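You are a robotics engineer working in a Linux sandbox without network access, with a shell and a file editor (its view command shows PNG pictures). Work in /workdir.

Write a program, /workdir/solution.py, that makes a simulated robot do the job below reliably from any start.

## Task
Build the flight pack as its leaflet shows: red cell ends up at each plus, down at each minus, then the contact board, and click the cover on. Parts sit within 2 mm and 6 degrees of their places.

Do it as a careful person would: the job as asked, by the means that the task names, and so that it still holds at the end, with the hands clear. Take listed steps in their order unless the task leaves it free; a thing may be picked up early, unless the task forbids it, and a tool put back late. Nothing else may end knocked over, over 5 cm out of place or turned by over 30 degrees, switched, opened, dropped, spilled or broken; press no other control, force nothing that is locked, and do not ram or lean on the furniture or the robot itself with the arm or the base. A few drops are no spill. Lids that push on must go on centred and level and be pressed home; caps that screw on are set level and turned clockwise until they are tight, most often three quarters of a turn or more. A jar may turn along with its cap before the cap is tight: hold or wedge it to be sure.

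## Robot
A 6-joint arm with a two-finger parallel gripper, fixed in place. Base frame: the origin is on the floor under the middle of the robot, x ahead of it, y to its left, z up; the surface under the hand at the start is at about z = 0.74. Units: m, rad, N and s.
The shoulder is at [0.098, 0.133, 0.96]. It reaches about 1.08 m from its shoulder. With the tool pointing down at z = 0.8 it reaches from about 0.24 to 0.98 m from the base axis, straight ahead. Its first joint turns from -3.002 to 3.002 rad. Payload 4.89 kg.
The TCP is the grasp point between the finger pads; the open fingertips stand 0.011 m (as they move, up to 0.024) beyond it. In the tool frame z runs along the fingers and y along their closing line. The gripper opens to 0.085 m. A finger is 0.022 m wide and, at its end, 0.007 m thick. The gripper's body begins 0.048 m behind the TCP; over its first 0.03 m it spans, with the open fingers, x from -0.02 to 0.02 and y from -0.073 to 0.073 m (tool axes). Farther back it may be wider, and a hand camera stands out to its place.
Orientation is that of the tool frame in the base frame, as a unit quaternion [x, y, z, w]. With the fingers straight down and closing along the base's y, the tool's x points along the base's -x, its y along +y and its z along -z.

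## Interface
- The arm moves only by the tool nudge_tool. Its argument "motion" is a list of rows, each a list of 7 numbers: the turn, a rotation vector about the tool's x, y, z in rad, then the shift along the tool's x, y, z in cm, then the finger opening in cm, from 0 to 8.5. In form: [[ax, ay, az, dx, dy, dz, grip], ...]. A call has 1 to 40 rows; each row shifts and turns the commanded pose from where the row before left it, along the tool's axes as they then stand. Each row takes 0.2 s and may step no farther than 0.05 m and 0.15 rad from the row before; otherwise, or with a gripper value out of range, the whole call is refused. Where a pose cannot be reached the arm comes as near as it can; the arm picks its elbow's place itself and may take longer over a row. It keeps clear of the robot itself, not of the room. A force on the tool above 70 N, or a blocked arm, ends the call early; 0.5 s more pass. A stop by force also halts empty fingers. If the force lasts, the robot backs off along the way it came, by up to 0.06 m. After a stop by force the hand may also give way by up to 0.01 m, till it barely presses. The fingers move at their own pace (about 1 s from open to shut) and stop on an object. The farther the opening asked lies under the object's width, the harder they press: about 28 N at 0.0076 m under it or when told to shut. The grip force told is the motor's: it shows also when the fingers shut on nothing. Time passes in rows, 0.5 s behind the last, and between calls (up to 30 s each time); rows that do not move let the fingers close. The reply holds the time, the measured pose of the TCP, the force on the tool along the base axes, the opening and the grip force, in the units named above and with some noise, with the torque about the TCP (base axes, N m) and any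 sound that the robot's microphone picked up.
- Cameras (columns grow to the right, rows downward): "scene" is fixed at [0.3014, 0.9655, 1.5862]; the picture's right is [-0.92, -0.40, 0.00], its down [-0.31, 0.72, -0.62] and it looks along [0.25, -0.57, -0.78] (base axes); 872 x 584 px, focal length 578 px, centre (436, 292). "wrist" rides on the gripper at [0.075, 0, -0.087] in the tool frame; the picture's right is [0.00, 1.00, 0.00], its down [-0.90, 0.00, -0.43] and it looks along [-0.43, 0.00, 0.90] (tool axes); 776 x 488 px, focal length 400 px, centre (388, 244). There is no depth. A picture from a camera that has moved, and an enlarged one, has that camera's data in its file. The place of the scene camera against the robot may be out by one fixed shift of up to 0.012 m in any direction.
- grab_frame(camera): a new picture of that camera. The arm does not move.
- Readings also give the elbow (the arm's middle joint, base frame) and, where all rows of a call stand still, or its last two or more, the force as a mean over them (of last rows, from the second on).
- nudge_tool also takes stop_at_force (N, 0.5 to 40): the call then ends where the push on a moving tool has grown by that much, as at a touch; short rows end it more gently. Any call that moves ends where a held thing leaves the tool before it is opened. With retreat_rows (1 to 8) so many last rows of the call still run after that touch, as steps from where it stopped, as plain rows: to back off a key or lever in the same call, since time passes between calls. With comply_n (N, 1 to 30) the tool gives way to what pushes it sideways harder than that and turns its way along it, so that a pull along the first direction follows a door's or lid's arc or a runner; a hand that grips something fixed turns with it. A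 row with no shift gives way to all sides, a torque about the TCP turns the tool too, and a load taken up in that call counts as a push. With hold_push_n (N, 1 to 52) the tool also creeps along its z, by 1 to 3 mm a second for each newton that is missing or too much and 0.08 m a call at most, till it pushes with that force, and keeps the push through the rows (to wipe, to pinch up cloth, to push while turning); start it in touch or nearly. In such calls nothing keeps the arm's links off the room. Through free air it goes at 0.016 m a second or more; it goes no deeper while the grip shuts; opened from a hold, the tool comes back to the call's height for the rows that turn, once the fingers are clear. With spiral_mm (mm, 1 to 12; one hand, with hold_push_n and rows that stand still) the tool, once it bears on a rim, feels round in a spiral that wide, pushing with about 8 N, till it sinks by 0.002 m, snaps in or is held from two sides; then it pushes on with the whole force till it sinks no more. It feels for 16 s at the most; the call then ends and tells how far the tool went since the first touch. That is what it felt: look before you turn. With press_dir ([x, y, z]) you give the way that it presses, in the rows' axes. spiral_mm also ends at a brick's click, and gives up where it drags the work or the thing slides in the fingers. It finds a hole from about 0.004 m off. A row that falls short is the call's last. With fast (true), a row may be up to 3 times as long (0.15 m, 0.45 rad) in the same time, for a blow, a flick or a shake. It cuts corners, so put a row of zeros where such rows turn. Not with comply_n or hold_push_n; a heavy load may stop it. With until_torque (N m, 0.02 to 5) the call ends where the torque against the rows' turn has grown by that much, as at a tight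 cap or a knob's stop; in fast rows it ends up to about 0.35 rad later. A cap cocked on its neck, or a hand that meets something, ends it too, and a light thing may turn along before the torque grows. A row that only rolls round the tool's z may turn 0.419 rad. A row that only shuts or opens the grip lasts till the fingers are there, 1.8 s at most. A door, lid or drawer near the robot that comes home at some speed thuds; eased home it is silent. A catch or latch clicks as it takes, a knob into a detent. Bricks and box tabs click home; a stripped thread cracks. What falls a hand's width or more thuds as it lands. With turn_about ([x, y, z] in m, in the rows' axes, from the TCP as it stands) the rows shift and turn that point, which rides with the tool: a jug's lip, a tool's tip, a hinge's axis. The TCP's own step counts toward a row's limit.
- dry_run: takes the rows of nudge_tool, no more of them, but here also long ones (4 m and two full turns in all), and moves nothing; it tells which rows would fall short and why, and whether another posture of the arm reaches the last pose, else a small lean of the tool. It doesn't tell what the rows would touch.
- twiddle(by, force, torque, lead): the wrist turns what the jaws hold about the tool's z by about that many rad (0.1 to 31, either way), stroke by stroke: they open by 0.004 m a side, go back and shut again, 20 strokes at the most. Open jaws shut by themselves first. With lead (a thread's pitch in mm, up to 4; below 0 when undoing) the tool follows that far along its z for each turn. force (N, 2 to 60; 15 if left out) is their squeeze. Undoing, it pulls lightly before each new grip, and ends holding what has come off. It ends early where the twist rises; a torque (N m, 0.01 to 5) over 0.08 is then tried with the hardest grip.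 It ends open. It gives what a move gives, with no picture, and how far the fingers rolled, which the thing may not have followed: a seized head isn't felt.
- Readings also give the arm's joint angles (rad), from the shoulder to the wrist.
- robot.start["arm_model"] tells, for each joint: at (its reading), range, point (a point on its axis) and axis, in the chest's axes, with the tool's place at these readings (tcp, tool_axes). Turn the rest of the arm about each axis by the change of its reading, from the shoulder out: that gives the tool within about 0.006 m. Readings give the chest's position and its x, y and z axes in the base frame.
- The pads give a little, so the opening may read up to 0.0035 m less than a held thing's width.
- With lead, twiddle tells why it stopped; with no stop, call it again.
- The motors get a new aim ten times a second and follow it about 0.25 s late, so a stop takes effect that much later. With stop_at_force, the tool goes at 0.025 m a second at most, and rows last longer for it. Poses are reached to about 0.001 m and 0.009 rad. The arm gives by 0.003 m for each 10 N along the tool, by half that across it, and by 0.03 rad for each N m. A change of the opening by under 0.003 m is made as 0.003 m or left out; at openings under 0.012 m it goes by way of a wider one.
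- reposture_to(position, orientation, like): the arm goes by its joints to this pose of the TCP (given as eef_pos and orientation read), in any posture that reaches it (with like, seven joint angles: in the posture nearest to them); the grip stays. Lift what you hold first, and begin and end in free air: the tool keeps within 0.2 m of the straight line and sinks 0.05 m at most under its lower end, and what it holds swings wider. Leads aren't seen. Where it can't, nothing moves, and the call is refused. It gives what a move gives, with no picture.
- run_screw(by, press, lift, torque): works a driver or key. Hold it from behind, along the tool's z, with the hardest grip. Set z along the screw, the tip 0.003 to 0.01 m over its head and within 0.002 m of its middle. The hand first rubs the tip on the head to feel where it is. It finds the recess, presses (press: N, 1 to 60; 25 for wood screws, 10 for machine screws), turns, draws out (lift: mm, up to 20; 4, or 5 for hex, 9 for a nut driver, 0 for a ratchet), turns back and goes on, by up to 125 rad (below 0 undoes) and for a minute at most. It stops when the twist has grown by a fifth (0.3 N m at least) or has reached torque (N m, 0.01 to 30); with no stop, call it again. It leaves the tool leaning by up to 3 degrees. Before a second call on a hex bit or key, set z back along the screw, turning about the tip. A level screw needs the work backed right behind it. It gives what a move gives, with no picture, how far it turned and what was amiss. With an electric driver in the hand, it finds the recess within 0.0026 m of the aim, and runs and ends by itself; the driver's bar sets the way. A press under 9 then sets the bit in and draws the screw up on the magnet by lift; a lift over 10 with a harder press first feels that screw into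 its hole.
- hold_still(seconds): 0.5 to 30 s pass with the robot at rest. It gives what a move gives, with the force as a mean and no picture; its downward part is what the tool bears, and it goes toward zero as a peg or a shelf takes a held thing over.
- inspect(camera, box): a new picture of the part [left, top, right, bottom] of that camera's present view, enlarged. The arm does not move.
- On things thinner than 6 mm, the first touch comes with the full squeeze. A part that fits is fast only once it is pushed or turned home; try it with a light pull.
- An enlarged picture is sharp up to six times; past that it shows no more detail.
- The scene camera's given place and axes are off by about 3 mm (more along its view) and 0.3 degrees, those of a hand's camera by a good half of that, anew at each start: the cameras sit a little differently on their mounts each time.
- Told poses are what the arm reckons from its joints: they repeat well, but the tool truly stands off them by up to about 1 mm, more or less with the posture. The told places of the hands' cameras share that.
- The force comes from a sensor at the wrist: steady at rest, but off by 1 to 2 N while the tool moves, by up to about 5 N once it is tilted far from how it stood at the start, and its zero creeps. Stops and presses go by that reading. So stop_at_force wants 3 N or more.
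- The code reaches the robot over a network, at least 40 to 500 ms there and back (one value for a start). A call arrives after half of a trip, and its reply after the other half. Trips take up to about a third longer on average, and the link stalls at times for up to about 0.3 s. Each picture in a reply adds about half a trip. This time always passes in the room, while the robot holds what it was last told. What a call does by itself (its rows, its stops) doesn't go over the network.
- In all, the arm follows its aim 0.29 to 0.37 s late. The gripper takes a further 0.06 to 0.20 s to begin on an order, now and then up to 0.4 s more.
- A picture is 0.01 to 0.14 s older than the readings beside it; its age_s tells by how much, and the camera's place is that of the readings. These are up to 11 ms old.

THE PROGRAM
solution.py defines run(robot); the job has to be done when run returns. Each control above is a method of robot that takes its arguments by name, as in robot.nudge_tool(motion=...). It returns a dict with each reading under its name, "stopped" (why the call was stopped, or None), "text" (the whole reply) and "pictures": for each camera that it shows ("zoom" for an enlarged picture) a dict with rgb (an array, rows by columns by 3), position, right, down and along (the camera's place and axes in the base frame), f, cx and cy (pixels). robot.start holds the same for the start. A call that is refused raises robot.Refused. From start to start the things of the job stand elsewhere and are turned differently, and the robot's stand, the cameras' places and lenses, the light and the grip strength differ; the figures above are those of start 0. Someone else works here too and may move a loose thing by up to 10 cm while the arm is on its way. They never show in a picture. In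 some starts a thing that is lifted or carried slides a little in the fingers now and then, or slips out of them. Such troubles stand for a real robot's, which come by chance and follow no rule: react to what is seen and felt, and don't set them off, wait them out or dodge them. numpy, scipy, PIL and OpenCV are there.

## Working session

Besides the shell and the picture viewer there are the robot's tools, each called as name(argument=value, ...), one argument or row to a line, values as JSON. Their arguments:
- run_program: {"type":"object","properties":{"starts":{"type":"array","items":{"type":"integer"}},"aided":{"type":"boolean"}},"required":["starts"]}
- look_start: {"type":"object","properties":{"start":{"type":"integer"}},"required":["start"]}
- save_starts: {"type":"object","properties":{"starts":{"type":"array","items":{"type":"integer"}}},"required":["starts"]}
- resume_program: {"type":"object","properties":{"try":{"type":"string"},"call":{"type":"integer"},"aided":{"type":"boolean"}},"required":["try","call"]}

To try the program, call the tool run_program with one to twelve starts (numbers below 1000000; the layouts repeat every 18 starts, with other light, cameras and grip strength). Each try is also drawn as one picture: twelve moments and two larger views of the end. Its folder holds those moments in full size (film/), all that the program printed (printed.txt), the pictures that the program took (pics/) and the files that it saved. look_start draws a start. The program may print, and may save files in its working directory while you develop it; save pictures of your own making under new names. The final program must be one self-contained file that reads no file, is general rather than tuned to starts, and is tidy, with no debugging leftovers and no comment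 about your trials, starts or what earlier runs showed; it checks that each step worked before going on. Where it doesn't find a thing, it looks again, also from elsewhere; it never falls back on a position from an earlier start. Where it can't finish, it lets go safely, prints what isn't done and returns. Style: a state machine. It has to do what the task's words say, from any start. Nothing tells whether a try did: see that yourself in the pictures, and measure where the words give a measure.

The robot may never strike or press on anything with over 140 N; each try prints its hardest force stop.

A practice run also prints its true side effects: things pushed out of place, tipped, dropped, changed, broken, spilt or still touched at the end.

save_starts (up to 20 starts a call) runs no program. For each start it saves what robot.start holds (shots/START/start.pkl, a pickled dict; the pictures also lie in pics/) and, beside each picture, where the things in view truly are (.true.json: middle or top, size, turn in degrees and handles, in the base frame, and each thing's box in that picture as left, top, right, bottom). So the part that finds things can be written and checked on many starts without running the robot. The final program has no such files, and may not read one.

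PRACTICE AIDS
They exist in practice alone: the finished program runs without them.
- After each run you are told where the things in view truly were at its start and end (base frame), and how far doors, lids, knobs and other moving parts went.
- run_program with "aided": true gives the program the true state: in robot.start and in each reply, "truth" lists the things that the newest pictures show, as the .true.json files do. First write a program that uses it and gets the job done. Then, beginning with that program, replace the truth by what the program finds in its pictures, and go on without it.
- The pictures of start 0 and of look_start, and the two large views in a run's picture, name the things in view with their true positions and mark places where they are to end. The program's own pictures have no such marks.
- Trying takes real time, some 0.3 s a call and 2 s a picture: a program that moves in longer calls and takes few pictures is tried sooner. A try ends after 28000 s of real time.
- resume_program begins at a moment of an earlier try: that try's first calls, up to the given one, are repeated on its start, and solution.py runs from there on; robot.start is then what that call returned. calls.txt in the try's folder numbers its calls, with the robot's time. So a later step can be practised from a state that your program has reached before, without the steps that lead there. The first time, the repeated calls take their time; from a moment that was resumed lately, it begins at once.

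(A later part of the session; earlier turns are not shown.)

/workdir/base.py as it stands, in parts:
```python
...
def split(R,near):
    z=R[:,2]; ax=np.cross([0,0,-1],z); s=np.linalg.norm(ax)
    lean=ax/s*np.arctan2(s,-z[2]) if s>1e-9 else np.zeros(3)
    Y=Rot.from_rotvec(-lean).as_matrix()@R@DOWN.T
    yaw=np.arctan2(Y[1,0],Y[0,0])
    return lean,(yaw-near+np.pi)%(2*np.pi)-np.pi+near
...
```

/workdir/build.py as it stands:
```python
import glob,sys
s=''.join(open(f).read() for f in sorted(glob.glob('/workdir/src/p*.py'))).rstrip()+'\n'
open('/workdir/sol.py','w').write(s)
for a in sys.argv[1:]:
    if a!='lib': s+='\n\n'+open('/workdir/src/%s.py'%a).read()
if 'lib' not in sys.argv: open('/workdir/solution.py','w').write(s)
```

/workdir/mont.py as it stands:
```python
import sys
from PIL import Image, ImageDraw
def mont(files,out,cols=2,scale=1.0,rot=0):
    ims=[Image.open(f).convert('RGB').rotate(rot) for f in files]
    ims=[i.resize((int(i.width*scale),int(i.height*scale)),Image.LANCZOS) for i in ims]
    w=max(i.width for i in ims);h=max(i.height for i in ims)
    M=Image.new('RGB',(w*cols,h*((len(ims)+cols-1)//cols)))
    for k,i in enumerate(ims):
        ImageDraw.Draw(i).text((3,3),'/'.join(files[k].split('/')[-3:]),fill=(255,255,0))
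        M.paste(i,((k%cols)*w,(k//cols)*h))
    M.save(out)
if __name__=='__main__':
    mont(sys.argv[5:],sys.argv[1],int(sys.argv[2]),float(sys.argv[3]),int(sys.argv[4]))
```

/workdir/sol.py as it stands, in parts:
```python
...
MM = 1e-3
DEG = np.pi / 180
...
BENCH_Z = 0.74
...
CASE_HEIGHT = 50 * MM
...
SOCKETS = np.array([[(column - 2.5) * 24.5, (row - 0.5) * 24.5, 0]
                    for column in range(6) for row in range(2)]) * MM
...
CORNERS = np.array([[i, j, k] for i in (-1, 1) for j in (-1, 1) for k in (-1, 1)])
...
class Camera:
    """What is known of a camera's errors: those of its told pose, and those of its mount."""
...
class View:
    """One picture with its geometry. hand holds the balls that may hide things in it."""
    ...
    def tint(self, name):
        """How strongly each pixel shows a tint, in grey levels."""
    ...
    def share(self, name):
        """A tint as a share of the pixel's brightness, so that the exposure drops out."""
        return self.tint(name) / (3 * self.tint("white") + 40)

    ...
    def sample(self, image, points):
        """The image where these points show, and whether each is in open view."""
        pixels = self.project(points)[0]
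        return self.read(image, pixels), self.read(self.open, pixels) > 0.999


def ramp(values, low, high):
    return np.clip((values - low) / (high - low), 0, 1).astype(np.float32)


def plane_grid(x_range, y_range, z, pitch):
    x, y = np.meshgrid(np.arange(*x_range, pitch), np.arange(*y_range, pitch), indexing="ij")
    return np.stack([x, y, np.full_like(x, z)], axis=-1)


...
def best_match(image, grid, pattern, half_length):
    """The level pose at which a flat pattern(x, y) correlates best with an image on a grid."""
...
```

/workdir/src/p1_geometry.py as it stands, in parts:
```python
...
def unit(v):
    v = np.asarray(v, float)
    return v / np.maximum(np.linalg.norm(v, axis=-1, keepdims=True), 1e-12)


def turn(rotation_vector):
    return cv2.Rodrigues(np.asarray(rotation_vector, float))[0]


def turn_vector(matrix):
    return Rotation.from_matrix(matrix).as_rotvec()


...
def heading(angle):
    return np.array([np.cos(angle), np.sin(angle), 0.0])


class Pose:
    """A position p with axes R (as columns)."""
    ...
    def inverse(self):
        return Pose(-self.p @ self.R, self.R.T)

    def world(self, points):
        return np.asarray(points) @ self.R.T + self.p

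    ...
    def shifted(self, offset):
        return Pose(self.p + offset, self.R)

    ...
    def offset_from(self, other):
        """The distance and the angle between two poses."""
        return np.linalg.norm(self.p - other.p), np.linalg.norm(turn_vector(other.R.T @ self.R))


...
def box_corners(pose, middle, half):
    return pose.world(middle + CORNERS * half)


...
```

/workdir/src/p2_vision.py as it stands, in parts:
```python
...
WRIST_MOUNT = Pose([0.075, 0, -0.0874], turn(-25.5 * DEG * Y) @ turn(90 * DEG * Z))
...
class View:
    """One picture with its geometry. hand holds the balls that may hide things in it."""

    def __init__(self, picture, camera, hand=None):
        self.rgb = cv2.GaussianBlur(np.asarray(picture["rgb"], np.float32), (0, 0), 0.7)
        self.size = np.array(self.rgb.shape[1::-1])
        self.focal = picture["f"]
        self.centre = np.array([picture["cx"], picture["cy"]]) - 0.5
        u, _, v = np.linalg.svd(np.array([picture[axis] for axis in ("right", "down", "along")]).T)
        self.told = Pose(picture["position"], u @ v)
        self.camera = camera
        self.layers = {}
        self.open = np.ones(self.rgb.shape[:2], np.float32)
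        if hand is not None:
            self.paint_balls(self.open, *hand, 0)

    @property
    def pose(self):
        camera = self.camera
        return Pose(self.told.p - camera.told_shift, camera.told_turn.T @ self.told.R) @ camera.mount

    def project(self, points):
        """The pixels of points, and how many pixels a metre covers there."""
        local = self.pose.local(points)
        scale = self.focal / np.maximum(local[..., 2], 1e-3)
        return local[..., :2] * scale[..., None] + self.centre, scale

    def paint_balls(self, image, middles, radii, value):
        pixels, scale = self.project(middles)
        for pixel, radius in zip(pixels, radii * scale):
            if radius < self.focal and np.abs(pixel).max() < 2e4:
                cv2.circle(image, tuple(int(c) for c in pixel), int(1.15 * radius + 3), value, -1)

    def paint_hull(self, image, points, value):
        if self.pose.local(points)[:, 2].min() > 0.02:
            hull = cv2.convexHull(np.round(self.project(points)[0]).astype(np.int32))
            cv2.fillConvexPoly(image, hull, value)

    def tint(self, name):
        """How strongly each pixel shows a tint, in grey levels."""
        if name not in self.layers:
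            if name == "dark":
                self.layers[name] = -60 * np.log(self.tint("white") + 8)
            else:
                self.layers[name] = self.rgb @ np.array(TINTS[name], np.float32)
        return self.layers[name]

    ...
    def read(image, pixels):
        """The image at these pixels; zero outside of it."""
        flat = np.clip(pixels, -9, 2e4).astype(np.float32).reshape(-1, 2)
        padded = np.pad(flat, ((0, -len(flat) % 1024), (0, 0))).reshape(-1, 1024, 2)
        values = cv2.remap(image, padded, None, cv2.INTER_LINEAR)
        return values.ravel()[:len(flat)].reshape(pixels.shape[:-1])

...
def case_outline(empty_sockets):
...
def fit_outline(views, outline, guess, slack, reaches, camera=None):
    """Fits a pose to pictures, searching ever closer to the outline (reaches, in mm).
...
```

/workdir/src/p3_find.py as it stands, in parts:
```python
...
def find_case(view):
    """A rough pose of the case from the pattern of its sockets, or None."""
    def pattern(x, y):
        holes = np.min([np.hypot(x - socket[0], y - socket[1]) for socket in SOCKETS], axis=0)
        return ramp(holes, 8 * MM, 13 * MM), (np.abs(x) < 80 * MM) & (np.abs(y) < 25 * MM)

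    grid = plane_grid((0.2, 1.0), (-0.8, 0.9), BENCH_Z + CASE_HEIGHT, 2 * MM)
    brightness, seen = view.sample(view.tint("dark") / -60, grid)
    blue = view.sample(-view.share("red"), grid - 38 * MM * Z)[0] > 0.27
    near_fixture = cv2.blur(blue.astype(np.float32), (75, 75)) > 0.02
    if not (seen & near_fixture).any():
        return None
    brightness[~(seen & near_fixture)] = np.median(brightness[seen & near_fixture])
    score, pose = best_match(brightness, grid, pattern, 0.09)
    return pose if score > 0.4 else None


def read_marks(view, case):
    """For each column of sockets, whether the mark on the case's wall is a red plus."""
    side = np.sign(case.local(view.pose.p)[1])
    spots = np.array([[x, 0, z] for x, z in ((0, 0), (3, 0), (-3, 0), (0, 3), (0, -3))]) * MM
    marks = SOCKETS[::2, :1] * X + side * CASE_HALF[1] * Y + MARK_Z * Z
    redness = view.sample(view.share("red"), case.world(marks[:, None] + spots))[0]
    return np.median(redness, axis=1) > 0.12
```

View /workdir/tmp/a.png

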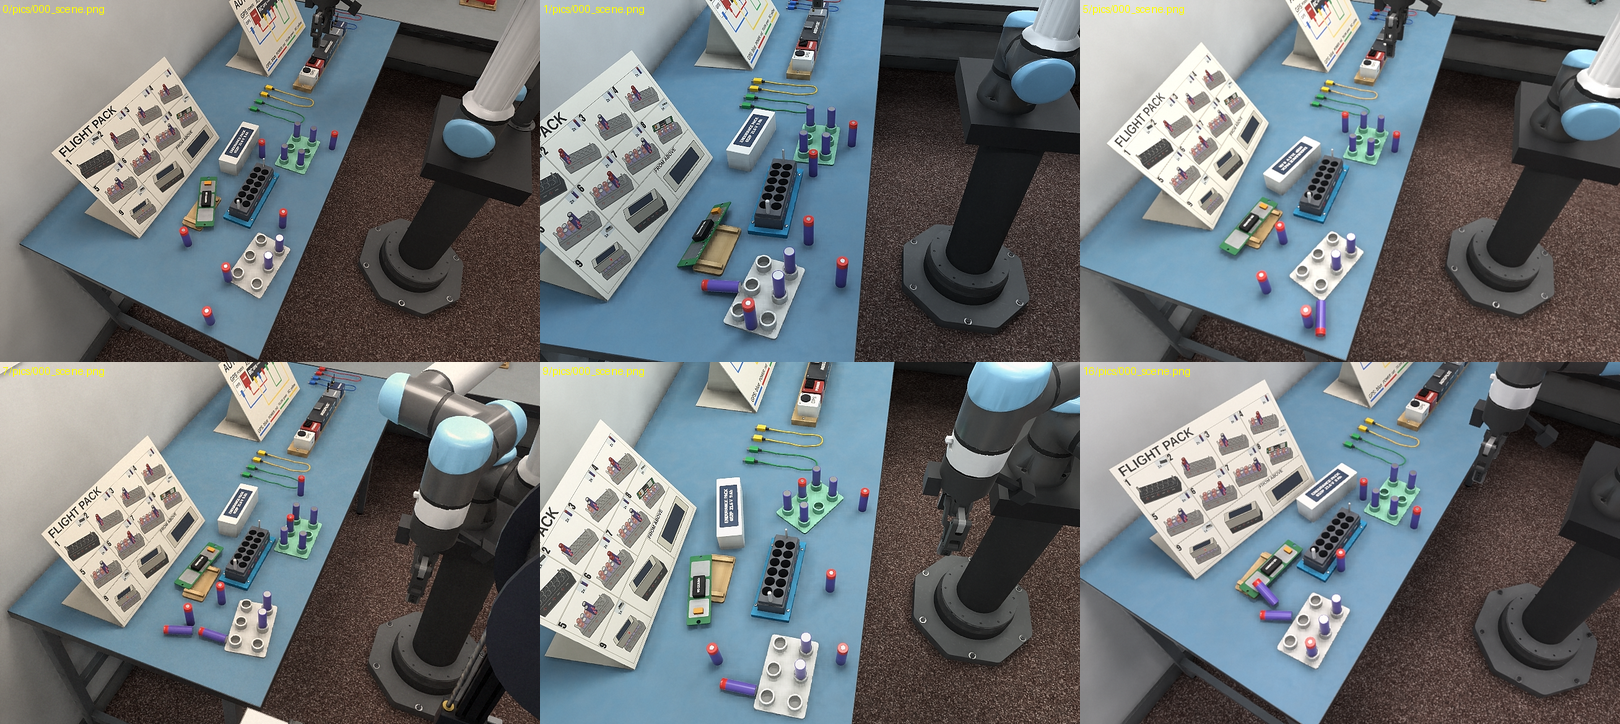

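```bash
cd /workdir && cat > t2.py <<'EOF'
from sol import *
import pickle,time
for s in range(18):
    a=pickle.load(open('shots/%d/start.pkl'%s,'rb')); view=View(a['pictures']['scene'],Camera())
    def pattern(x, y):
        holes = np.min([np.hypot(x - socket[0], y - socket[1]) for socket in SOCKETS], axis=0)
        return ramp(holes, 8 * MM, 13 * MM), (np.abs(x) < 80 * MM) & (np.abs(y) < 25 * MM)
    grid = plane_grid((0.2, 1.0), (-0.8, 0.9), BENCH_Z + CASE_HEIGHT, 2 * MM)
    brightness, seen = view.sample(view.tint("dark") / -60, grid)
    bl = view.sample(-view.share("red"), grid - 38 * MM * Z)[0]
    b=brightness.copy(); b[~seen]=np.median(b[seen])
    sc,p=best_match(b,grid,pattern,0.09)
    i=((p.p[:2]-grid[0,0,:2])/0.002).astype(int)
    loc=bl[i[0]-30:i[0]+30,i[1]-60:i[1]+60]
    print(s,round(sc,2),p.p.round(3),np.percentile(loc,[50,80,90,95,99]).round(2), np.median(bl[seen]).round(2), np.percentile(bl[seen],[90,99]).round(2), a['eef_pos'], a['joint angles'] if 'joint angles' in a else a.keys())
EOF
python3 t2.py
```

```text
0 0.87 [0.596 0.422 0.79 ] [0.1  0.14 0.27 0.28 0.31] 0.0 [0.12 0.17] [0.5606, -0.0051, 1.031] [-0.281, 0.016, 0.0, 1.845, 1.861, 1.571, -0.281]
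1 0.91 [0.598 0.398 0.79 ] [0.16 0.23 0.31 0.33 0.38] 0.06 [0.17 0.24] [0.5423, 0.1411, 1.0973] [0.014, -0.012, 0.0, 1.7, 1.688, 1.571, 0.014]
2 0.88 [0.7  0.4  0.79] [0.13 0.21 0.28 0.3  0.36] 0.01 [0.14 0.21] [0.5304, 0.2752, 1.0155] [0.281, 0.133, 0.0, 1.761, 1.894, 1.571, 0.279]
3 0.91 [0.64 0.35 0.79] [0.15 0.19 0.28 0.3  0.33] 0.04 [0.16 0.2 ] [0.5001, -0.0175, 1.0111] [-0.349, -0.119, 0.0, 2.025, 1.906, 1.573, -0.349]
4 0.89 [0.708 0.332 0.79 ] [0.08 0.23 0.32 0.35 0.38] 0.03 [0.14 0.21] [0.5428, 0.1401, 1.0861] [0.012, -0.009, 0.0, 1.724, 1.717, 1.571, 0.012]
5 0.85 [0.656 0.412 0.79 ] [0.1  0.17 0.28 0.3  0.35] 0.01 [0.13 0.19] [0.5378, 0.1559, 1.0545] [0.044, 0.007, 0.0, 1.791, 1.796, 1.567, 0.044]
6 0.94 [0.652 0.414 0.79 ] [0.13 0.21 0.29 0.31 0.36] 0.03 [0.14 0.22] [0.1486, 0.4985, 1.0983] [1.127, -0.002, 0.0, 1.686, 1.682, 1.569, 1.126]
7 0.87 [0.608 0.36  0.79 ] [0.06 0.16 0.27 0.28 0.32] 0.0 [0.11 0.17] [0.161, 0.5918, 1.1004] [1.176, 0.225, 0.0, 1.428, 1.653, 1.571, 1.178]
8 0.88 [0.546 0.27  0.79 ] [0.1  0.19 0.32 0.34 0.36] 0.04 [0.15 0.21] [0.1479, 0.5227, 1.0057] [1.148, 0.106, 0.0, 1.817, 1.922, 1.571, 1.148]
9 0.89 [0.642 0.41  0.79 ] [0.12 0.18 0.25 0.26 0.3 ] 0.06 [0.13 0.2 ] [0.3541, 0.4393, 1.0474] [0.724, 0.073, 0.0, 1.742, 1.813, 1.571, 0.724]
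10 0.91 [0.644 0.302 0.79 ] [0.1  0.17 0.27 0.29 0.31] 0.0 [0.11 0.17] [0.5256, 0.3558, 1.0695] [0.422, 0.199, 0.0, 1.539, 1.737, 1.571, 0.422]
11 0.9 [0.658 0.418 0.79 ] [0.04 0.21 0.29 0.3  0.33] 0.02 [0.1  0.17] [0.5599, 0.0194, 1.0577] [-0.232, 0.0, 0.0, 1.791, 1.789, 1.571, -0.23]
12 0.85 [0.598 0.392 0.79 ] [0.1  0.2  0.31 0.33 0.37] 0.02 [0.14 0.21] [0.3458, 0.4303, 1.001] [0.723, 0.079, 0.0, 1.861, 1.937, 1.573, 0.723]
13 0.87 [0.754 0.412 0.79 ] [0.12 0.21 0.29 0.31 0.35] 0.01 [0.14 0.21] [0.2092, 0.4754, 1.0203] [0.995, 0.017, 0.0, 1.871, 1.89, 1.571, 0.993]
14 0.87 [0.596 0.414 0.79 ] [0.08 0.2  0.3  0.32 0.35] 0.01 [0.13 0.19] [0.5149, -0.0126, 1.011] [-0.326, -0.082, 0.0, 1.993, 1.911, 1.571, -0.328]
15 0.9 [0.602 0.308 0.79 ] [0.08 0.2  0.31 0.33 0.35] 0.02 [0.14 0.2 ] [0.3406, 0.2714, 1.0125] [0.417, -0.255, 0.0, 2.129, 1.873, 1.569, 0.417]
16 0.88 [0.648 0.464 0.79 ] [0.1  0.16 0.26 0.29 0.31] 0.01 [0.13 0.18] [0.3782, 0.2916, 1.0108] [0.426, -0.141, 0.0, 2.046, 1.902, 1.569, 0.424]
17 0.9 [0.65 0.47 0.79] [0.12 0.22 0.34 0.36 0.39] 0.06 [0.17 0.24] [0.1105, 0.5, 1.0224] [1.201, 0.026, 0.0, 1.857, 1.883, 1.571, 1.201]
```

```bash
cd /workdir && ls runs/004_start2/pics | grep png | tr '\n' ' '; cat > t3.py <<'EOF'
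import pickle,cv2,numpy as np
log=pickle.load(open('runs/004_start2/log.pkl','rb'))
print(len(log))
ims=[]
for r,i in log[14:]:
    p=list(i['pictures'].values())[0]; print(r['finger_gap'],p['f'],r['eef_pos']); ims.append(p['rgb'])
log=pickle.load(open('runs/008_start9/log.pkl','rb'))
for t,r,i in log[:5]:
    p=list(i['pictures'].values())[0]; ims.append(cv2.resize(p['rgb'],(776,488)))
while len(ims)%3: ims.append(ims[0]*0)
M=np.vstack([np.hstack(ims[k:k+3]) for k in range(0,len(ims),3)])
cv2.imwrite('tmp/a.png',cv2.resize(M,None,fx=.65,fy=.65,interpolation=cv2.INTER_AREA)[...,::-1])
print(log[0][1].keys()); print(log[0][1]['text'])
EOF
python3 t3.py
```

```text
000_scene.png 000_wrist.png 002_zoom.png 005_zoom.png 007_zoom.png 010_zoom.png 012_zoom.png 015_zoom.png 017_zoom.png 020_zoom.png 022_zoom.png 025_zoom.png 027_zoom.png 030_zoom.png 032_zoom.png 035_zoom.png 066_wrist.png 069_wrist.png 071_wrist.png 074_wrist.png 076_wrist.png 077_zoom.png 19
0.0604 400.2 [0.6995, 0.4001, 0.8991]
0.0404 400.2 [0.6995, 0.4001, 0.8992]
0.0304 400.2 [0.6995, 0.4001, 0.8992]
0.0204 400.2 [0.6995, 0.4001, 0.8992]
0.0 400.2 [0.6995, 0.4001, 0.8992]
dict_keys(['stopped', 'text', 'time_s', 'eef_pos', 'orientation', 'wrist_force', 'wrist_torque', 'finger_gap', 'gripper_force', 'joint angles', 'elbow', "joints allow a turn about the tool's z of", 'chest position', 'chest axes', 'truth', 'pictures'])
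time_s: 5.2
eef_pos: [0.5322, 0.4147, 0.8808]
orientation: [0.708, -0.706, -0.001, -0.002]
wrist_force: [-0.7, 0.1, 0.0]
wrist_torque: [0.01, -0.09, 0.0]
finger_gap: 0.036
gripper_force: 0.1
joint angles: [0.504, 0.459, 0.0, 1.703, 2.164, 1.569, -1.068]
elbow: [0.2211, 0.0969, 1.3409]
joints allow a turn about the tool's z of: [4.014, -1.92]
chest position: [0.0001, -0.0001, 0.9601]
chest axes: [[1.0, 0.0, 0.0], [0.0, 1.0, 0.0], [0.0, 0.0, 1.0]]
```

View /workdir/tmp/a.png

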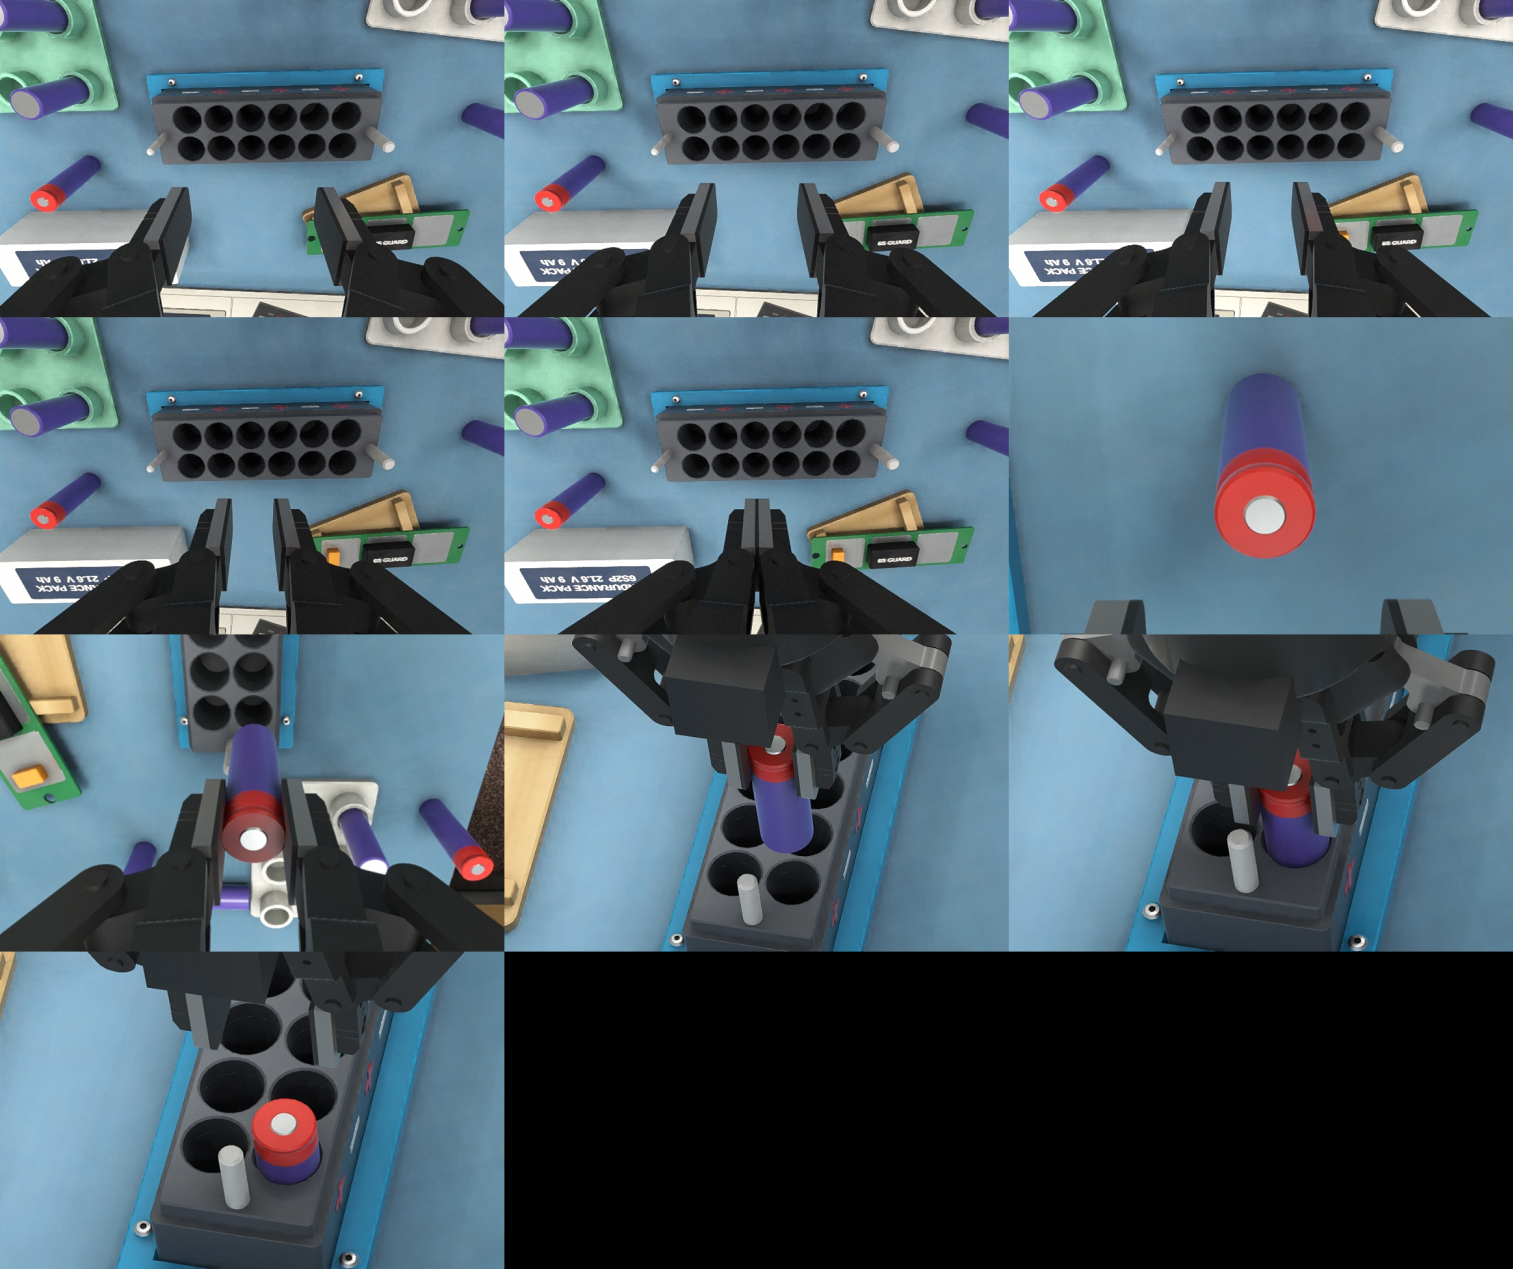

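```bash
cd /workdir && python3 - <<'EOF'
import re
s=open('src/p2_vision.py').read()
s=s.replace('''    """One picture with its geometry. hand holds the balls that may hide things in it."""

    def __init__(self, picture, camera, hand=None):''','''    """One picture with its geometry. open is 1 where nothing known stands in the way."""

    def __init__(self, picture, camera):''')
s=s.replace('''        if hand is not None:
            self.paint_balls(self.open, *hand, 0)

    @property
    def pose(self):
        camera = self.camera
        return Pose(self.told.p - camera.told_shift, camera.told_turn.T @ self.told.R) @ camera.mount
''','''
    @property
    def nominal(self):
        return Pose(self.told.p - self.camera.told_shift, self.camera.told_turn.T @ self.told.R)

    @property
    def pose(self):
        return self.nominal @ self.camera.mount

    @property
    def tool(self):
        """For a wrist picture: the pose of the tool, with more digits than the arm tells."""
        return self.nominal @ WRIST_MOUNT.inverse()
''')
a=s.index('    def paint_balls'); b=s.index('    def tint(self')
s=s[:a]+'''    def silhouette(self, corners, margin=0):
        """The pixels that a convex body covers, widened by a margin of pixels."""
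        image = np.zeros(self.open.shape, np.uint8)
        if self.pose.local(corners)[:, 2].min() > 0.01:
            hull = cv2.convexHull(np.round(self.project(corners)[0]).astype(np.int32))
            cv2.fillConvexPoly(image, hull, 1)
            cv2.polylines(image, [hull], True, 1, 2 * margin + 1)
        return image > 0

    def hide(self, corners, margin=3):
        self.open[self.silhouette(corners, margin)] = 0

'''+s[b:]
open('src/p2_vision.py','w').write(s)
s=open('src/p3_find.py').read()
a=s.index('    blue = view'); b=s.index('def read_marks')
s=s[:a]+'''    if not seen.any():
        return None
    score, pose = best_match(np.where(seen, brightness, np.median(brightness[seen])), grid, pattern, 0.09)
    return pose if score > 0.65 else None


'''+s[b:]
open('src/p3_find.py','w').write(s)
EOF
cat > src/p4_arm.py <<'EOF'
# ---------------------------------------------------------------------------- the arm

DOWN = np.diag([-1.0, 1.0, -1.0])
SHOULDER = np.array([0.06, 0, 0.96])
SHOULDER_OFFSET, WRIST_LINK, HAND_LENGTH = 0.134, 0.1, 0.242
FULL_OPENING = 85 * MM
FINGER_HALF = 11 * MM
TRAVEL_Z = BENCH_Z + 0.115

# Angles of a tool pose (base turn, pitch, side lean, roll) and the arm's first wrist joint.
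Posture = namedtuple("Posture", "angles wrist stretch")


def posture(pose):
    centre = pose.p - HAND_LENGTH * pose.R[:, 2] - SHOULDER
    radius = max(np.hypot(centre[0], centre[1]), SHOULDER_OFFSET)
    base = np.arctan2(centre[1], centre[0]) - np.arcsin(SHOULDER_OFFSET / radius)
    lateral = heading(base + np.pi / 2)
    wrist = centre - WRIST_LINK * unit(np.cross(pose.R[:, 2], lateral)) - SHOULDER_OFFSET * lateral
    angles = Rotation.from_matrix(turn(-base * Z) @ pose.R @ DOWN).as_euler("YXZ")
    return Posture(np.array([base, *angles]), SHOULDER + wrist, np.linalg.norm(wrist))


def reachable(pose):
    (_, pitch, side, roll), wrist, stretch = posture(pose)
    return (0.25 < stretch < 0.8 and abs(pitch) < 75 * DEG and abs(side) < 66 * DEG and abs(roll) < 2.9
            and wrist[2] > BENCH_Z + 0.17)


def between(start, end, step):
    """Poses from start to end, on a straight line, that keep the wrist's roll within its range."""
    first, last = posture(start).angles, posture(end).angles
    angle = abs(last[0] - first[0] + first[3] - last[3]) + np.abs(last - first)[1:3].sum()
    count = int(max(np.linalg.norm(end.p - start.p) / step, angle / 0.12)) + 1
    for share in np.arange(1, count + 1) / count:
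        base, *angles = first + share * (last - first)
        yield Pose(start.p + share * (end.p - start.p),
                   turn(base * Z) @ Rotation.from_euler("YXZ", angles).as_matrix() @ DOWN)


def tip_depth(gap):
    """How far the fingertips stand beyond the TCP at an opening."""
    return (0.94 * np.sqrt(58 ** 2 - (gap / MM / 2 - 4.5) ** 2) - 30.2) * MM


def hand_parts(gap):
    """The hand as convex parts, each given by eight corners in the tool's frame; fingers first."""
    def part(x, near_y, near_z, far_y, far_z):
        ends = {-1: (far_y, far_z), 1: (near_y, near_z)}
        return np.array([[x[int(i > 0)], ends[k][0][int(j > 0)], ends[k][1]] for i, j, k in CORNERS]) * MM

    def block(x, y, z):
        return part(x, y, z[1], y, z[0])

    inner, tip = gap / MM / 2, tip_depth(gap) / MM
    finger = [block((-11, 11), (inner, inner + 7.5), (tip - 38, tip)),
              block((-8, 8), (inner + 7, inner + 14), (tip - 38, tip - 6)),
              part((-14, 14), (inner + 2, inner + 16), tip - 28, (inner, inner + 22), tip - 38),
              block((-19, 19), (inner, inner + 33), (tip - 52, tip - 36)),
              part((-19, 19), (inner, inner + 35), tip - 44, (8, 73), -72)]
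    body = [block((-20, 20), (-73, 73), (-100, -70)),
            block((-20, 20), (-43, 43), (-70, -48)),
            block((-45, 45), (-45, 45), (-290, -95)),
            block((38, 101), (-21, 21), (-122, -78)),
            block((-61, -37), (-17, 17), (-121, -83))]
    return finger + [corners * (1, -1, 1) for corners in finger] + body


FINGER_PARTS = 10


def skin(corners, count=5):
    """Points all over the faces of a part with eight corners."""
    shares = np.stack(np.meshgrid(*[np.linspace(-1, 1, count)] * 3), axis=-1).reshape(-1, 3)
    shares = shares[np.abs(shares).max(axis=1) == 1]
    return np.prod(1 + shares[:, None] * CORNERS, axis=2) / 8 @ corners


def hand_points(gap):
    return np.concatenate([skin(corners) for corners in hand_parts(gap)])


def viewpoint(target, distance, yaw, lean=0.0):
    """A tool pose from which the wrist camera has the target in open view, or None.

    The tool leans away from the robot by lean, or by more where the arm's reach asks for it.
    """
    outward = unit((target - SHOULDER) * (1, 1, 0))
    sight = WRIST_MOUNT.world(distance * unit([0, -0.22, 1]))
    for angle in np.arange(lean, 50 * DEG, 5 * DEG):
        axes = turn(angle * np.cross(outward, Z)) @ turn(yaw * Z) @ DOWN
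        pose = Pose(target - axes @ sight, axes)
        if reachable(pose):
            return pose
    return None


class Arm:
    """Moves the tool in the base frame and takes wrist pictures.

    aim is the commanded pose, pose the measured one, and load the corners of what is held,
    in the tool's frame.
    """

    def __init__(self, robot):
        self.robot = robot
        self.camera = Camera()
        self.camera_offsets = []
        self.opening = FULL_OPENING
        self.load = np.zeros((0, 3))
        self.note(robot.start)
        self.aim = self.pose

    def note(self, reply):
        self.pose = Pose(reply["eef_pos"], Rotation.from_quat(reply["orientation"]).as_matrix())
        self.gap = reply["finger_gap"]
        self.force = np.array(reply["wrist_force"])
        self.stopped = reply["stopped"]
        self.report = reply["text"]

    def follow(self, path, **guards):
        """Runs through the poses of a path; tells whether it got to the end without a stop."""
        for first in range(0, len(path), 40):
            rows = []
            for pose in path[first:first + 40]:
                step = self.aim.inverse() @ pose
                rows.append([*turn_vector(step.R).tolist(), *(100 * step.p).tolist(), 100 * self.opening])
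                self.aim = pose
            self.note(self.robot.nudge_tool(motion=rows, **guards))
            distance, angle = self.aim.offset_from(self.pose)
            if self.stopped or distance > 12 * MM or angle > 5 * DEG:
                self.aim = self.pose
                return False
        self.keep_aim_close()
        return True

    def keep_aim_close(self):
        """The arm takes its aim in coarse steps, so the reckoned aim is tied to the measured pose."""
        self.aim = Pose(self.pose.p + np.clip(self.aim.p - self.pose.p, -0.6 * MM, 0.6 * MM),
                        turn(np.clip(turn_vector(self.aim.R @ self.pose.R.T), -0.005, 0.005)) @ self.pose.R)

    def move(self, target, step=0.04, **guards):
        return self.follow(list(between(self.aim, target, step)), **guards)

    def travel(self, target):
        """Straight up, across above everything on the bench, and straight down to the target."""
        body = np.concatenate([*hand_parts(self.opening), self.load])

        def raised(pose):
            return pose.shifted(Z * max(0, TRAVEL_Z - pose.world(body)[:, 2].min()))

        start, end = raised(self.aim), raised(target)
        path = [raised(pose) for pose in between(start, end, 0.04)]
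        if start.p[2] > self.aim.p[2] + MM:
            path = [*between(self.aim, start, 0.025), start, *path]
        if end.p[2] > target.p[2] + MM:
            path = [*path, end, *between(end, target, 0.025)]
        return self.follow(path)

    def grip(self, opening):
        self.opening = opening
        self.follow([self.aim])

    def look(self, points=None):
        """A wrist picture, enlarged around the given points, with the fingers masked out."""
        if points is None:
            picture = self.robot.grab_frame(camera="wrist")["pictures"]["wrist"]
        else:
            picture = self.robot.inspect(camera="wrist", box=self.box_around(points))["pictures"]["zoom"]
        view = View(picture, self.camera)
        nominal = self.pose @ WRIST_MOUNT
        self.camera_offsets.append([*(view.told.p - nominal.p), *turn_vector(view.told.R @ nominal.R.T)])
        if len(self.camera_offsets) <= CALIBRATION_VIEWS:
            offset = np.mean(self.camera_offsets, axis=0)
            self.camera.told_shift, self.camera.told_turn = offset[:3], turn(offset[3:])
        for corners in hand_parts(self.gap)[:FINGER_PARTS]:
            view.hide(view.tool.world(corners), int(view.focal * 0.015))
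        return view

    def box_around(self, points):
        lens = self.robot.start["pictures"]["wrist"]
        local = (self.pose @ WRIST_MOUNT).local(points)
        pixels = local[:, :2] / np.maximum(local[:, 2:], 0.01) * lens["f"] + (lens["cx"], lens["cy"])
        size = np.array(lens["rgb"].shape[1::-1])
        low = np.clip(pixels.min(axis=0) - 15, 0, size - 100)
        high = np.clip(pixels.max(axis=0) + 15, low + 100, size)
        return [int(value) for value in (*low, *high)]


CALIBRATION_VIEWS = 4


EOF
cat > src/dev.py <<'EOF'
import pickle as _pickle, traceback as _tb
class _Logger:
    def __init__(s, robot):
        s._r = robot; s.Refused = robot.Refused; s.start = robot.start; s.log = [('start', {}, s._strip(robot.start))]
        s.truth = robot.start.get('truth')
    def _strip(s, rep):
        rep = dict(rep)
        rep['pictures'] = {k: {a: b for a, b in p.items() if a != 'rgb'} for k, p in rep.get('pictures', {}).items()}
        return rep
    def __getattr__(s, name):
        def call(**kw):
            rep = getattr(s._r, name)(**kw)
            s.log.append((name, kw, s._strip(rep)))
            if name not in ('grab_frame', 'inspect') and (rep.get('stopped') or 'ound' in rep['text'] or 'eard' in rep['text']):
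                print('   [%d %s] %s | %s' % (len(s.log) - 1, name, rep.get('stopped'), [l for l in rep['text'].split('\n') if l.split(':')[0] not in ('time_s','orientation','joint angles','elbow','chest position','chest axes','wrist_torque',"joints allow a turn about the tool's z of")]))
            return rep
        return call
_run = run
def run(robot):
    r = _Logger(robot)
    try:
        _run(r)
    except Exception:
        print(_tb.format_exc())
    finally:
        _pickle.dump(r.log, open('log.pkl', 'wb'))
EOF
cat > src/sv.py <<'EOF'
def run(robot):
    arm = Arm(robot)
    case = find_case(View(robot.start["pictures"]["scene"], Camera()))
    arm.opening = 0.0
    views = []
    for yaw, lean in ((90, 0), (-90, 0), (0, 0), (0, 30)):
        assert arm.travel(viewpoint(case.p, 0.2, yaw * DEG, lean * DEG))
        views.append(arm.look(box_corners(case, -15 * MM * Z, np.array([115, 50, 30]) * MM)))
        if len(views) == 1:
            case = fit_outline(views, case_outline(range(12)), find_case(views[0]), [5, 5, 0, 0, 0, 3], [5, 3, 2]).pose
    fit = fit_outline(views, case_outline(range(12)), case, [5, 5, 1, 0, 0, 3, 1.5, 1.5, 1.5, .3, .3, .3], [5, 3, 1.5, 1, 1], arm.camera)
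    case = fit.pose
    print(case.p, fit.support, arm.camera.mount.p, read_marks(views[-1], case))
    for x, order in ((-0.09, 1), (0.11, -1)):
        for y in (-0.33, -0.11, 0.11, 0.33)[::order]:
            pose = viewpoint(case.p * (1, 1, 0) + (x, y, BENCH_Z), 0.42, 0.0)
            print(pose and (pose.p.round(3), pose.R[:, 2].round(2), arm.travel(pose)))
            arm.look()
    robot.grab_frame(camera="scene")
EOF
python3 build.py sv dev && python3 -c "import solution"
```

```text
(no output)
```

run_program(
  starts=[16,17,13],
  aided=true,
)

```text
start 16: the program ran to its end; ended at 47 s after 25 calls; force stops 0; side effects: none; picture: runs/009_start16/film.png
truly, at the start (base frame, m): purple lithium cell middle [0.532, 0.726, 0.781], turned 3.0 degrees; purple lithium cell middle [0.498, 0.299, 0.775], turned -178.0 degrees; purple lithium cell middle [0.535, 0.672, 0.781], turned 3.0 degrees; purple lithium cell middle [0.538, 0.618, 0.781], turned 3.0 degrees; purple lithium cell middle [0.701, 0.663, 0.764], turned 64.0 degrees; purple lithium cell middle [0.651, 0.693, 0.751], turned 119.0 degrees; purple lithium cell middle [0.56, 0.301, 0.781], turned 0.0 degrees; purple lithium cell middle [0.614, 0.301, 0.781], turned 0.0 degrees; purple lithium cell middle [0.594, 0.509, 0.775], turned 81.0 degrees; purple lithium cell middle [0.662, 0.279, 0.775], turned 110.0 degrees; purple lithium cell middle [0.56, 0.193, 0.781], turned 0.0 degrees; purple lithium cell middle [0.614, 0.193, 0.781], turned 0.0 degrees; green contact board middle [0.732, 0.599, 0.764], turned 84.0 degrees; pack cover middle [0.744, 0.329, 0.767], turned -100.0 degrees; green cell stand middle [0.587, 0.247, 0.752], turned -90.0 degrees; cell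 case middle [0.647, 0.46, 0.782], turned -90.0 degrees
truly, at the end (base frame, m): purple lithium cell middle [0.532, 0.726, 0.781], turned 3.0 degrees; purple lithium cell middle [0.498, 0.299, 0.775], turned -178.0 degrees; purple lithium cell middle [0.535, 0.672, 0.781], turned 3.0 degrees; purple lithium cell middle [0.538, 0.618, 0.781], turned 3.0 degrees; purple lithium cell middle [0.701, 0.663, 0.764], turned 64.0 degrees; purple lithium cell middle [0.651, 0.693, 0.751], turned 119.0 degrees; purple lithium cell middle [0.56, 0.301, 0.781], turned 0.0 degrees; purple lithium cell middle [0.614, 0.301, 0.781], turned 0.0 degrees; purple lithium cell middle [0.594, 0.509, 0.775], turned 81.0 degrees; purple lithium cell middle [0.662, 0.279, 0.775], turned 110.0 degrees; purple lithium cell middle [0.56, 0.193, 0.781], turned 0.0 degrees; purple lithium cell middle [0.614, 0.193, 0.781], turned 0.0 degrees; green contact board middle [0.732, 0.599, 0.764], turned 84.0 degrees; pack cover middle [0.744, 0.329, 0.767], turned -100.0 degrees; green signal lead middle [0.702, 0.09, 0.743]; green signal plug middle [0.811, 0.112, 0.746], turned -90.0 degrees
[0.64714358 0.46032751 0.78999072] 0.7880324543610547 [-0.001605   -0.00091615  0.00371287] [False False  True False  True False]
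(array([0.537, 0.13 , 1.062]), array([ 0.,  0., -1.]), True)
(array([0.537, 0.35 , 1.062]), array([ 0.,  0., -1.]), True)
(array([0.537, 0.57 , 1.062]), array([ 0.,  0., -1.]), True)
(array([0.507, 0.743, 1.055]), array([ 0.09,  0.15, -0.98]), True)
(array([0.665, 0.708, 1.038]), array([ 0.23,  0.26, -0.94]), True)
(array([0.715, 0.553, 1.059]), array([ 0.07,  0.06, -1.  ]), True)
(array([0.737, 0.35 , 1.062]), array([ 0.,  0., -1.]), True)
(array([0.737, 0.13 , 1.062]), array([ 0.,  0., -1.]), True)

start 17: the program ran to its end; ended at 43 s after 25 calls; force stops 0; side effects: none; picture: runs/009_start17/film.png
truly, at the start (base frame, m): purple lithium cell middle [0.509, 0.601, 0.775], turned -167.0 degrees; purple lithium cell middle [0.54, 0.21, 0.775], turned 28.0 degrees; purple lithium cell middle [0.606, 0.717, 0.781], turned -5.0 degrees; purple lithium cell middle [0.601, 0.663, 0.781], turned -5.0 degrees; purple lithium cell middle [0.664, 0.767, 0.781], turned -5.0 degrees; purple lithium cell middle [0.678, 0.677, 0.781], turned 61.0 degrees; purple lithium cell middle [0.602, 0.304, 0.781], turned 2.0 degrees; purple lithium cell middle [0.656, 0.306, 0.781], turned 2.0 degrees; purple lithium cell middle [0.543, 0.452, 0.775], turned 107.0 degrees; purple lithium cell middle [0.658, 0.252, 0.781], turned 2.0 degrees; purple lithium cell middle [0.607, 0.196, 0.781], turned 2.0 degrees; purple lithium cell middle [0.66, 0.198, 0.781], turned 2.0 degrees; green contact board middle [0.82, 0.622, 0.748], turned 105.0 degrees; pack cover middle [0.805, 0.347, 0.767], turned -79.0 degrees
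truly, at the end (base frame, m): purple lithium cell middle [0.509, 0.601, 0.775], turned -167.0 degrees; purple lithium cell middle [0.54, 0.21, 0.775], turned 28.0 degrees; purple lithium cell middle [0.678, 0.677, 0.781], turned 61.0 degrees; purple lithium cell middle [0.602, 0.304, 0.781], turned 2.0 degrees; purple lithium cell middle [0.656, 0.306, 0.781], turned 2.0 degrees; purple lithium cell middle [0.543, 0.452, 0.775], turned 107.0 degrees; purple lithium cell middle [0.658, 0.252, 0.781], turned 2.0 degrees; purple lithium cell middle [0.607, 0.196, 0.781], turned 2.0 degrees; purple lithium cell middle [0.66, 0.198, 0.781], turned 2.0 degrees; green contact board middle [0.82, 0.622, 0.748], turned 105.0 degrees; pack cover middle [0.805, 0.347, 0.767], turned -79.0 degrees; green signal lead middle [0.702, 0.09, 0.743]; green signal plug middle [0.811, 0.112, 0.746], turned -90.0 degrees; green signal plug middle [0.811, 0.068, 0.746], turned -90.0 degrees; yellow signal plug middle [0.811, 0.022, 0.746], turned -90.0 degrees; yellow signal lead middle [0.702, 0.0, 0.743]
[0.64736421 0.46004629 0.78991296] 0.899390243902439 [-0.00066487 -0.00253237  0.00029108] [ True False  True False  True False]
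(array([0.537, 0.13 , 1.062]), array([ 0.,  0., -1.]), True)
(array([0.537, 0.35 , 1.062]), array([ 0.,  0., -1.]), True)
(array([0.537, 0.57 , 1.062]), array([ 0.,  0., -1.]), True)
(array([0.508, 0.743, 1.055]), array([ 0.09,  0.15, -0.98]), True)
(array([0.665, 0.708, 1.038]), array([ 0.23,  0.26, -0.94]), True)
(array([0.716, 0.552, 1.059]), array([ 0.07,  0.06, -1.  ]), True)
(array([0.737, 0.35 , 1.062]), array([ 0.,  0., -1.]), True)
(array([0.737, 0.13 , 1.062]), array([ 0.,  0., -1.]), True)

start 13: the program ran to its end; ended at 47 s after 25 calls; force stops 0; side effects: none; picture: runs/009_start13/film.png
truly, at the start (base frame, m): purple lithium cell middle [0.657, 0.69, 0.775], turned -67.0 degrees; purple lithium cell middle [0.588, 0.319, 0.775], turned 124.0 degrees; purple lithium cell middle [0.614, 0.553, 0.781], turned 4.0 degrees; purple lithium cell middle [0.618, 0.499, 0.781], turned 4.0 degrees; purple lithium cell middle [0.636, 0.667, 0.75], turned 6.0 degrees; purple lithium cell middle [0.755, 0.649, 0.775], turned -112.0 degrees; purple lithium cell middle [0.685, 0.272, 0.781], turned -18.0 degrees; purple lithium cell middle [0.737, 0.255, 0.781], turned -18.0 degrees; purple lithium cell middle [0.749, 0.573, 0.775], turned 14.0 degrees; purple lithium cell middle [0.72, 0.204, 0.781], turned -18.0 degrees; purple lithium cell middle [0.652, 0.169, 0.781], turned -18.0 degrees; purple lithium cell middle [0.704, 0.153, 0.781], turned -18.0 degrees; green contact board middle [0.841, 0.518, 0.764], turned -101.0 degrees; pack cover middle [0.862, 0.28, 0.767], turned -80.0 degrees
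truly, at the end (base frame, m): purple lithium cell middle [0.657, 0.69, 0.775], turned -67.0 degrees; purple lithium cell middle [0.588, 0.319, 0.775], turned 124.0 degrees; purple lithium cell middle [0.614, 0.553, 0.781], turned 4.0 degrees; purple lithium cell middle [0.618, 0.499, 0.781], turned 4.0 degrees; purple lithium cell middle [0.636, 0.667, 0.75], turned 6.0 degrees; purple lithium cell middle [0.755, 0.649, 0.775], turned -112.0 degrees; purple lithium cell middle [0.685, 0.272, 0.781], turned -18.0 degrees; purple lithium cell middle [0.737, 0.255, 0.781], turned -18.0 degrees; purple lithium cell middle [0.749, 0.573, 0.775], turned 14.0 degrees; purple lithium cell middle [0.72, 0.204, 0.781], turned -18.0 degrees; purple lithium cell middle [0.652, 0.169, 0.781], turned -18.0 degrees; purple lithium cell middle [0.704, 0.153, 0.781], turned -18.0 degrees; green contact board middle [0.841, 0.518, 0.764], turned -101.0 degrees; pack cover middle [0.862, 0.28, 0.767], turned -80.0 degrees; green signal lead middle [0.802, 0.04, 0.743]; green signal plug middle [0.911, 0.062, 0.746], turned -90.0 degrees
[0.74715245 0.41014072 0.78934392] 0.6272727272727273 [ 0.00043989  0.00046674 -0.00105394] [ True False  True False  True False]
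(array([0.637, 0.08 , 1.062]), array([ 0.,  0., -1.]), True)
(array([0.637, 0.3  , 1.062]), array([ 0.,  0., -1.]), True)
(array([0.637, 0.52 , 1.062]), array([ 0.,  0., -1.]), True)
(array([0.602, 0.697, 1.055]), array([ 0.11,  0.14, -0.98]), True)
(array([0.738, 0.649, 1.025]), array([ 0.31,  0.29, -0.91]), True)
(array([0.79 , 0.49 , 1.054]), array([ 0.15,  0.09, -0.98]), True)
(array([0.837, 0.3  , 1.062]), array([ 0.,  0., -1.]), True)
(array([0.837, 0.08 , 1.062]), array([ 0.,  0., -1.]), True)
```

```bash
cd /workdir && ls runs/009_start16/pics; python3 mont.py tmp/a.png 3 0.68 0 $(ls runs/009_start16/pics/*.png | tail -n +3 | head -12)
```

```text
000_scene.json
000_scene.png
000_wrist.json
000_wrist.png
003_zoom.json
003_zoom.png
006_zoom.json
006_zoom.png
008_zoom.json
008_zoom.png
011_zoom.json
011_zoom.png
013_wrist.json
013_wrist.png
016_wrist.json
016_wrist.png
018_wrist.json
018_wrist.png
021_wrist.json
021_wrist.png
023_wrist.json
023_wrist.png
026_wrist.json
026_wrist.png
028_wrist.json
028_wrist.png
031_wrist.json
031_wrist.png
032_scene.json
032_scene.png
```

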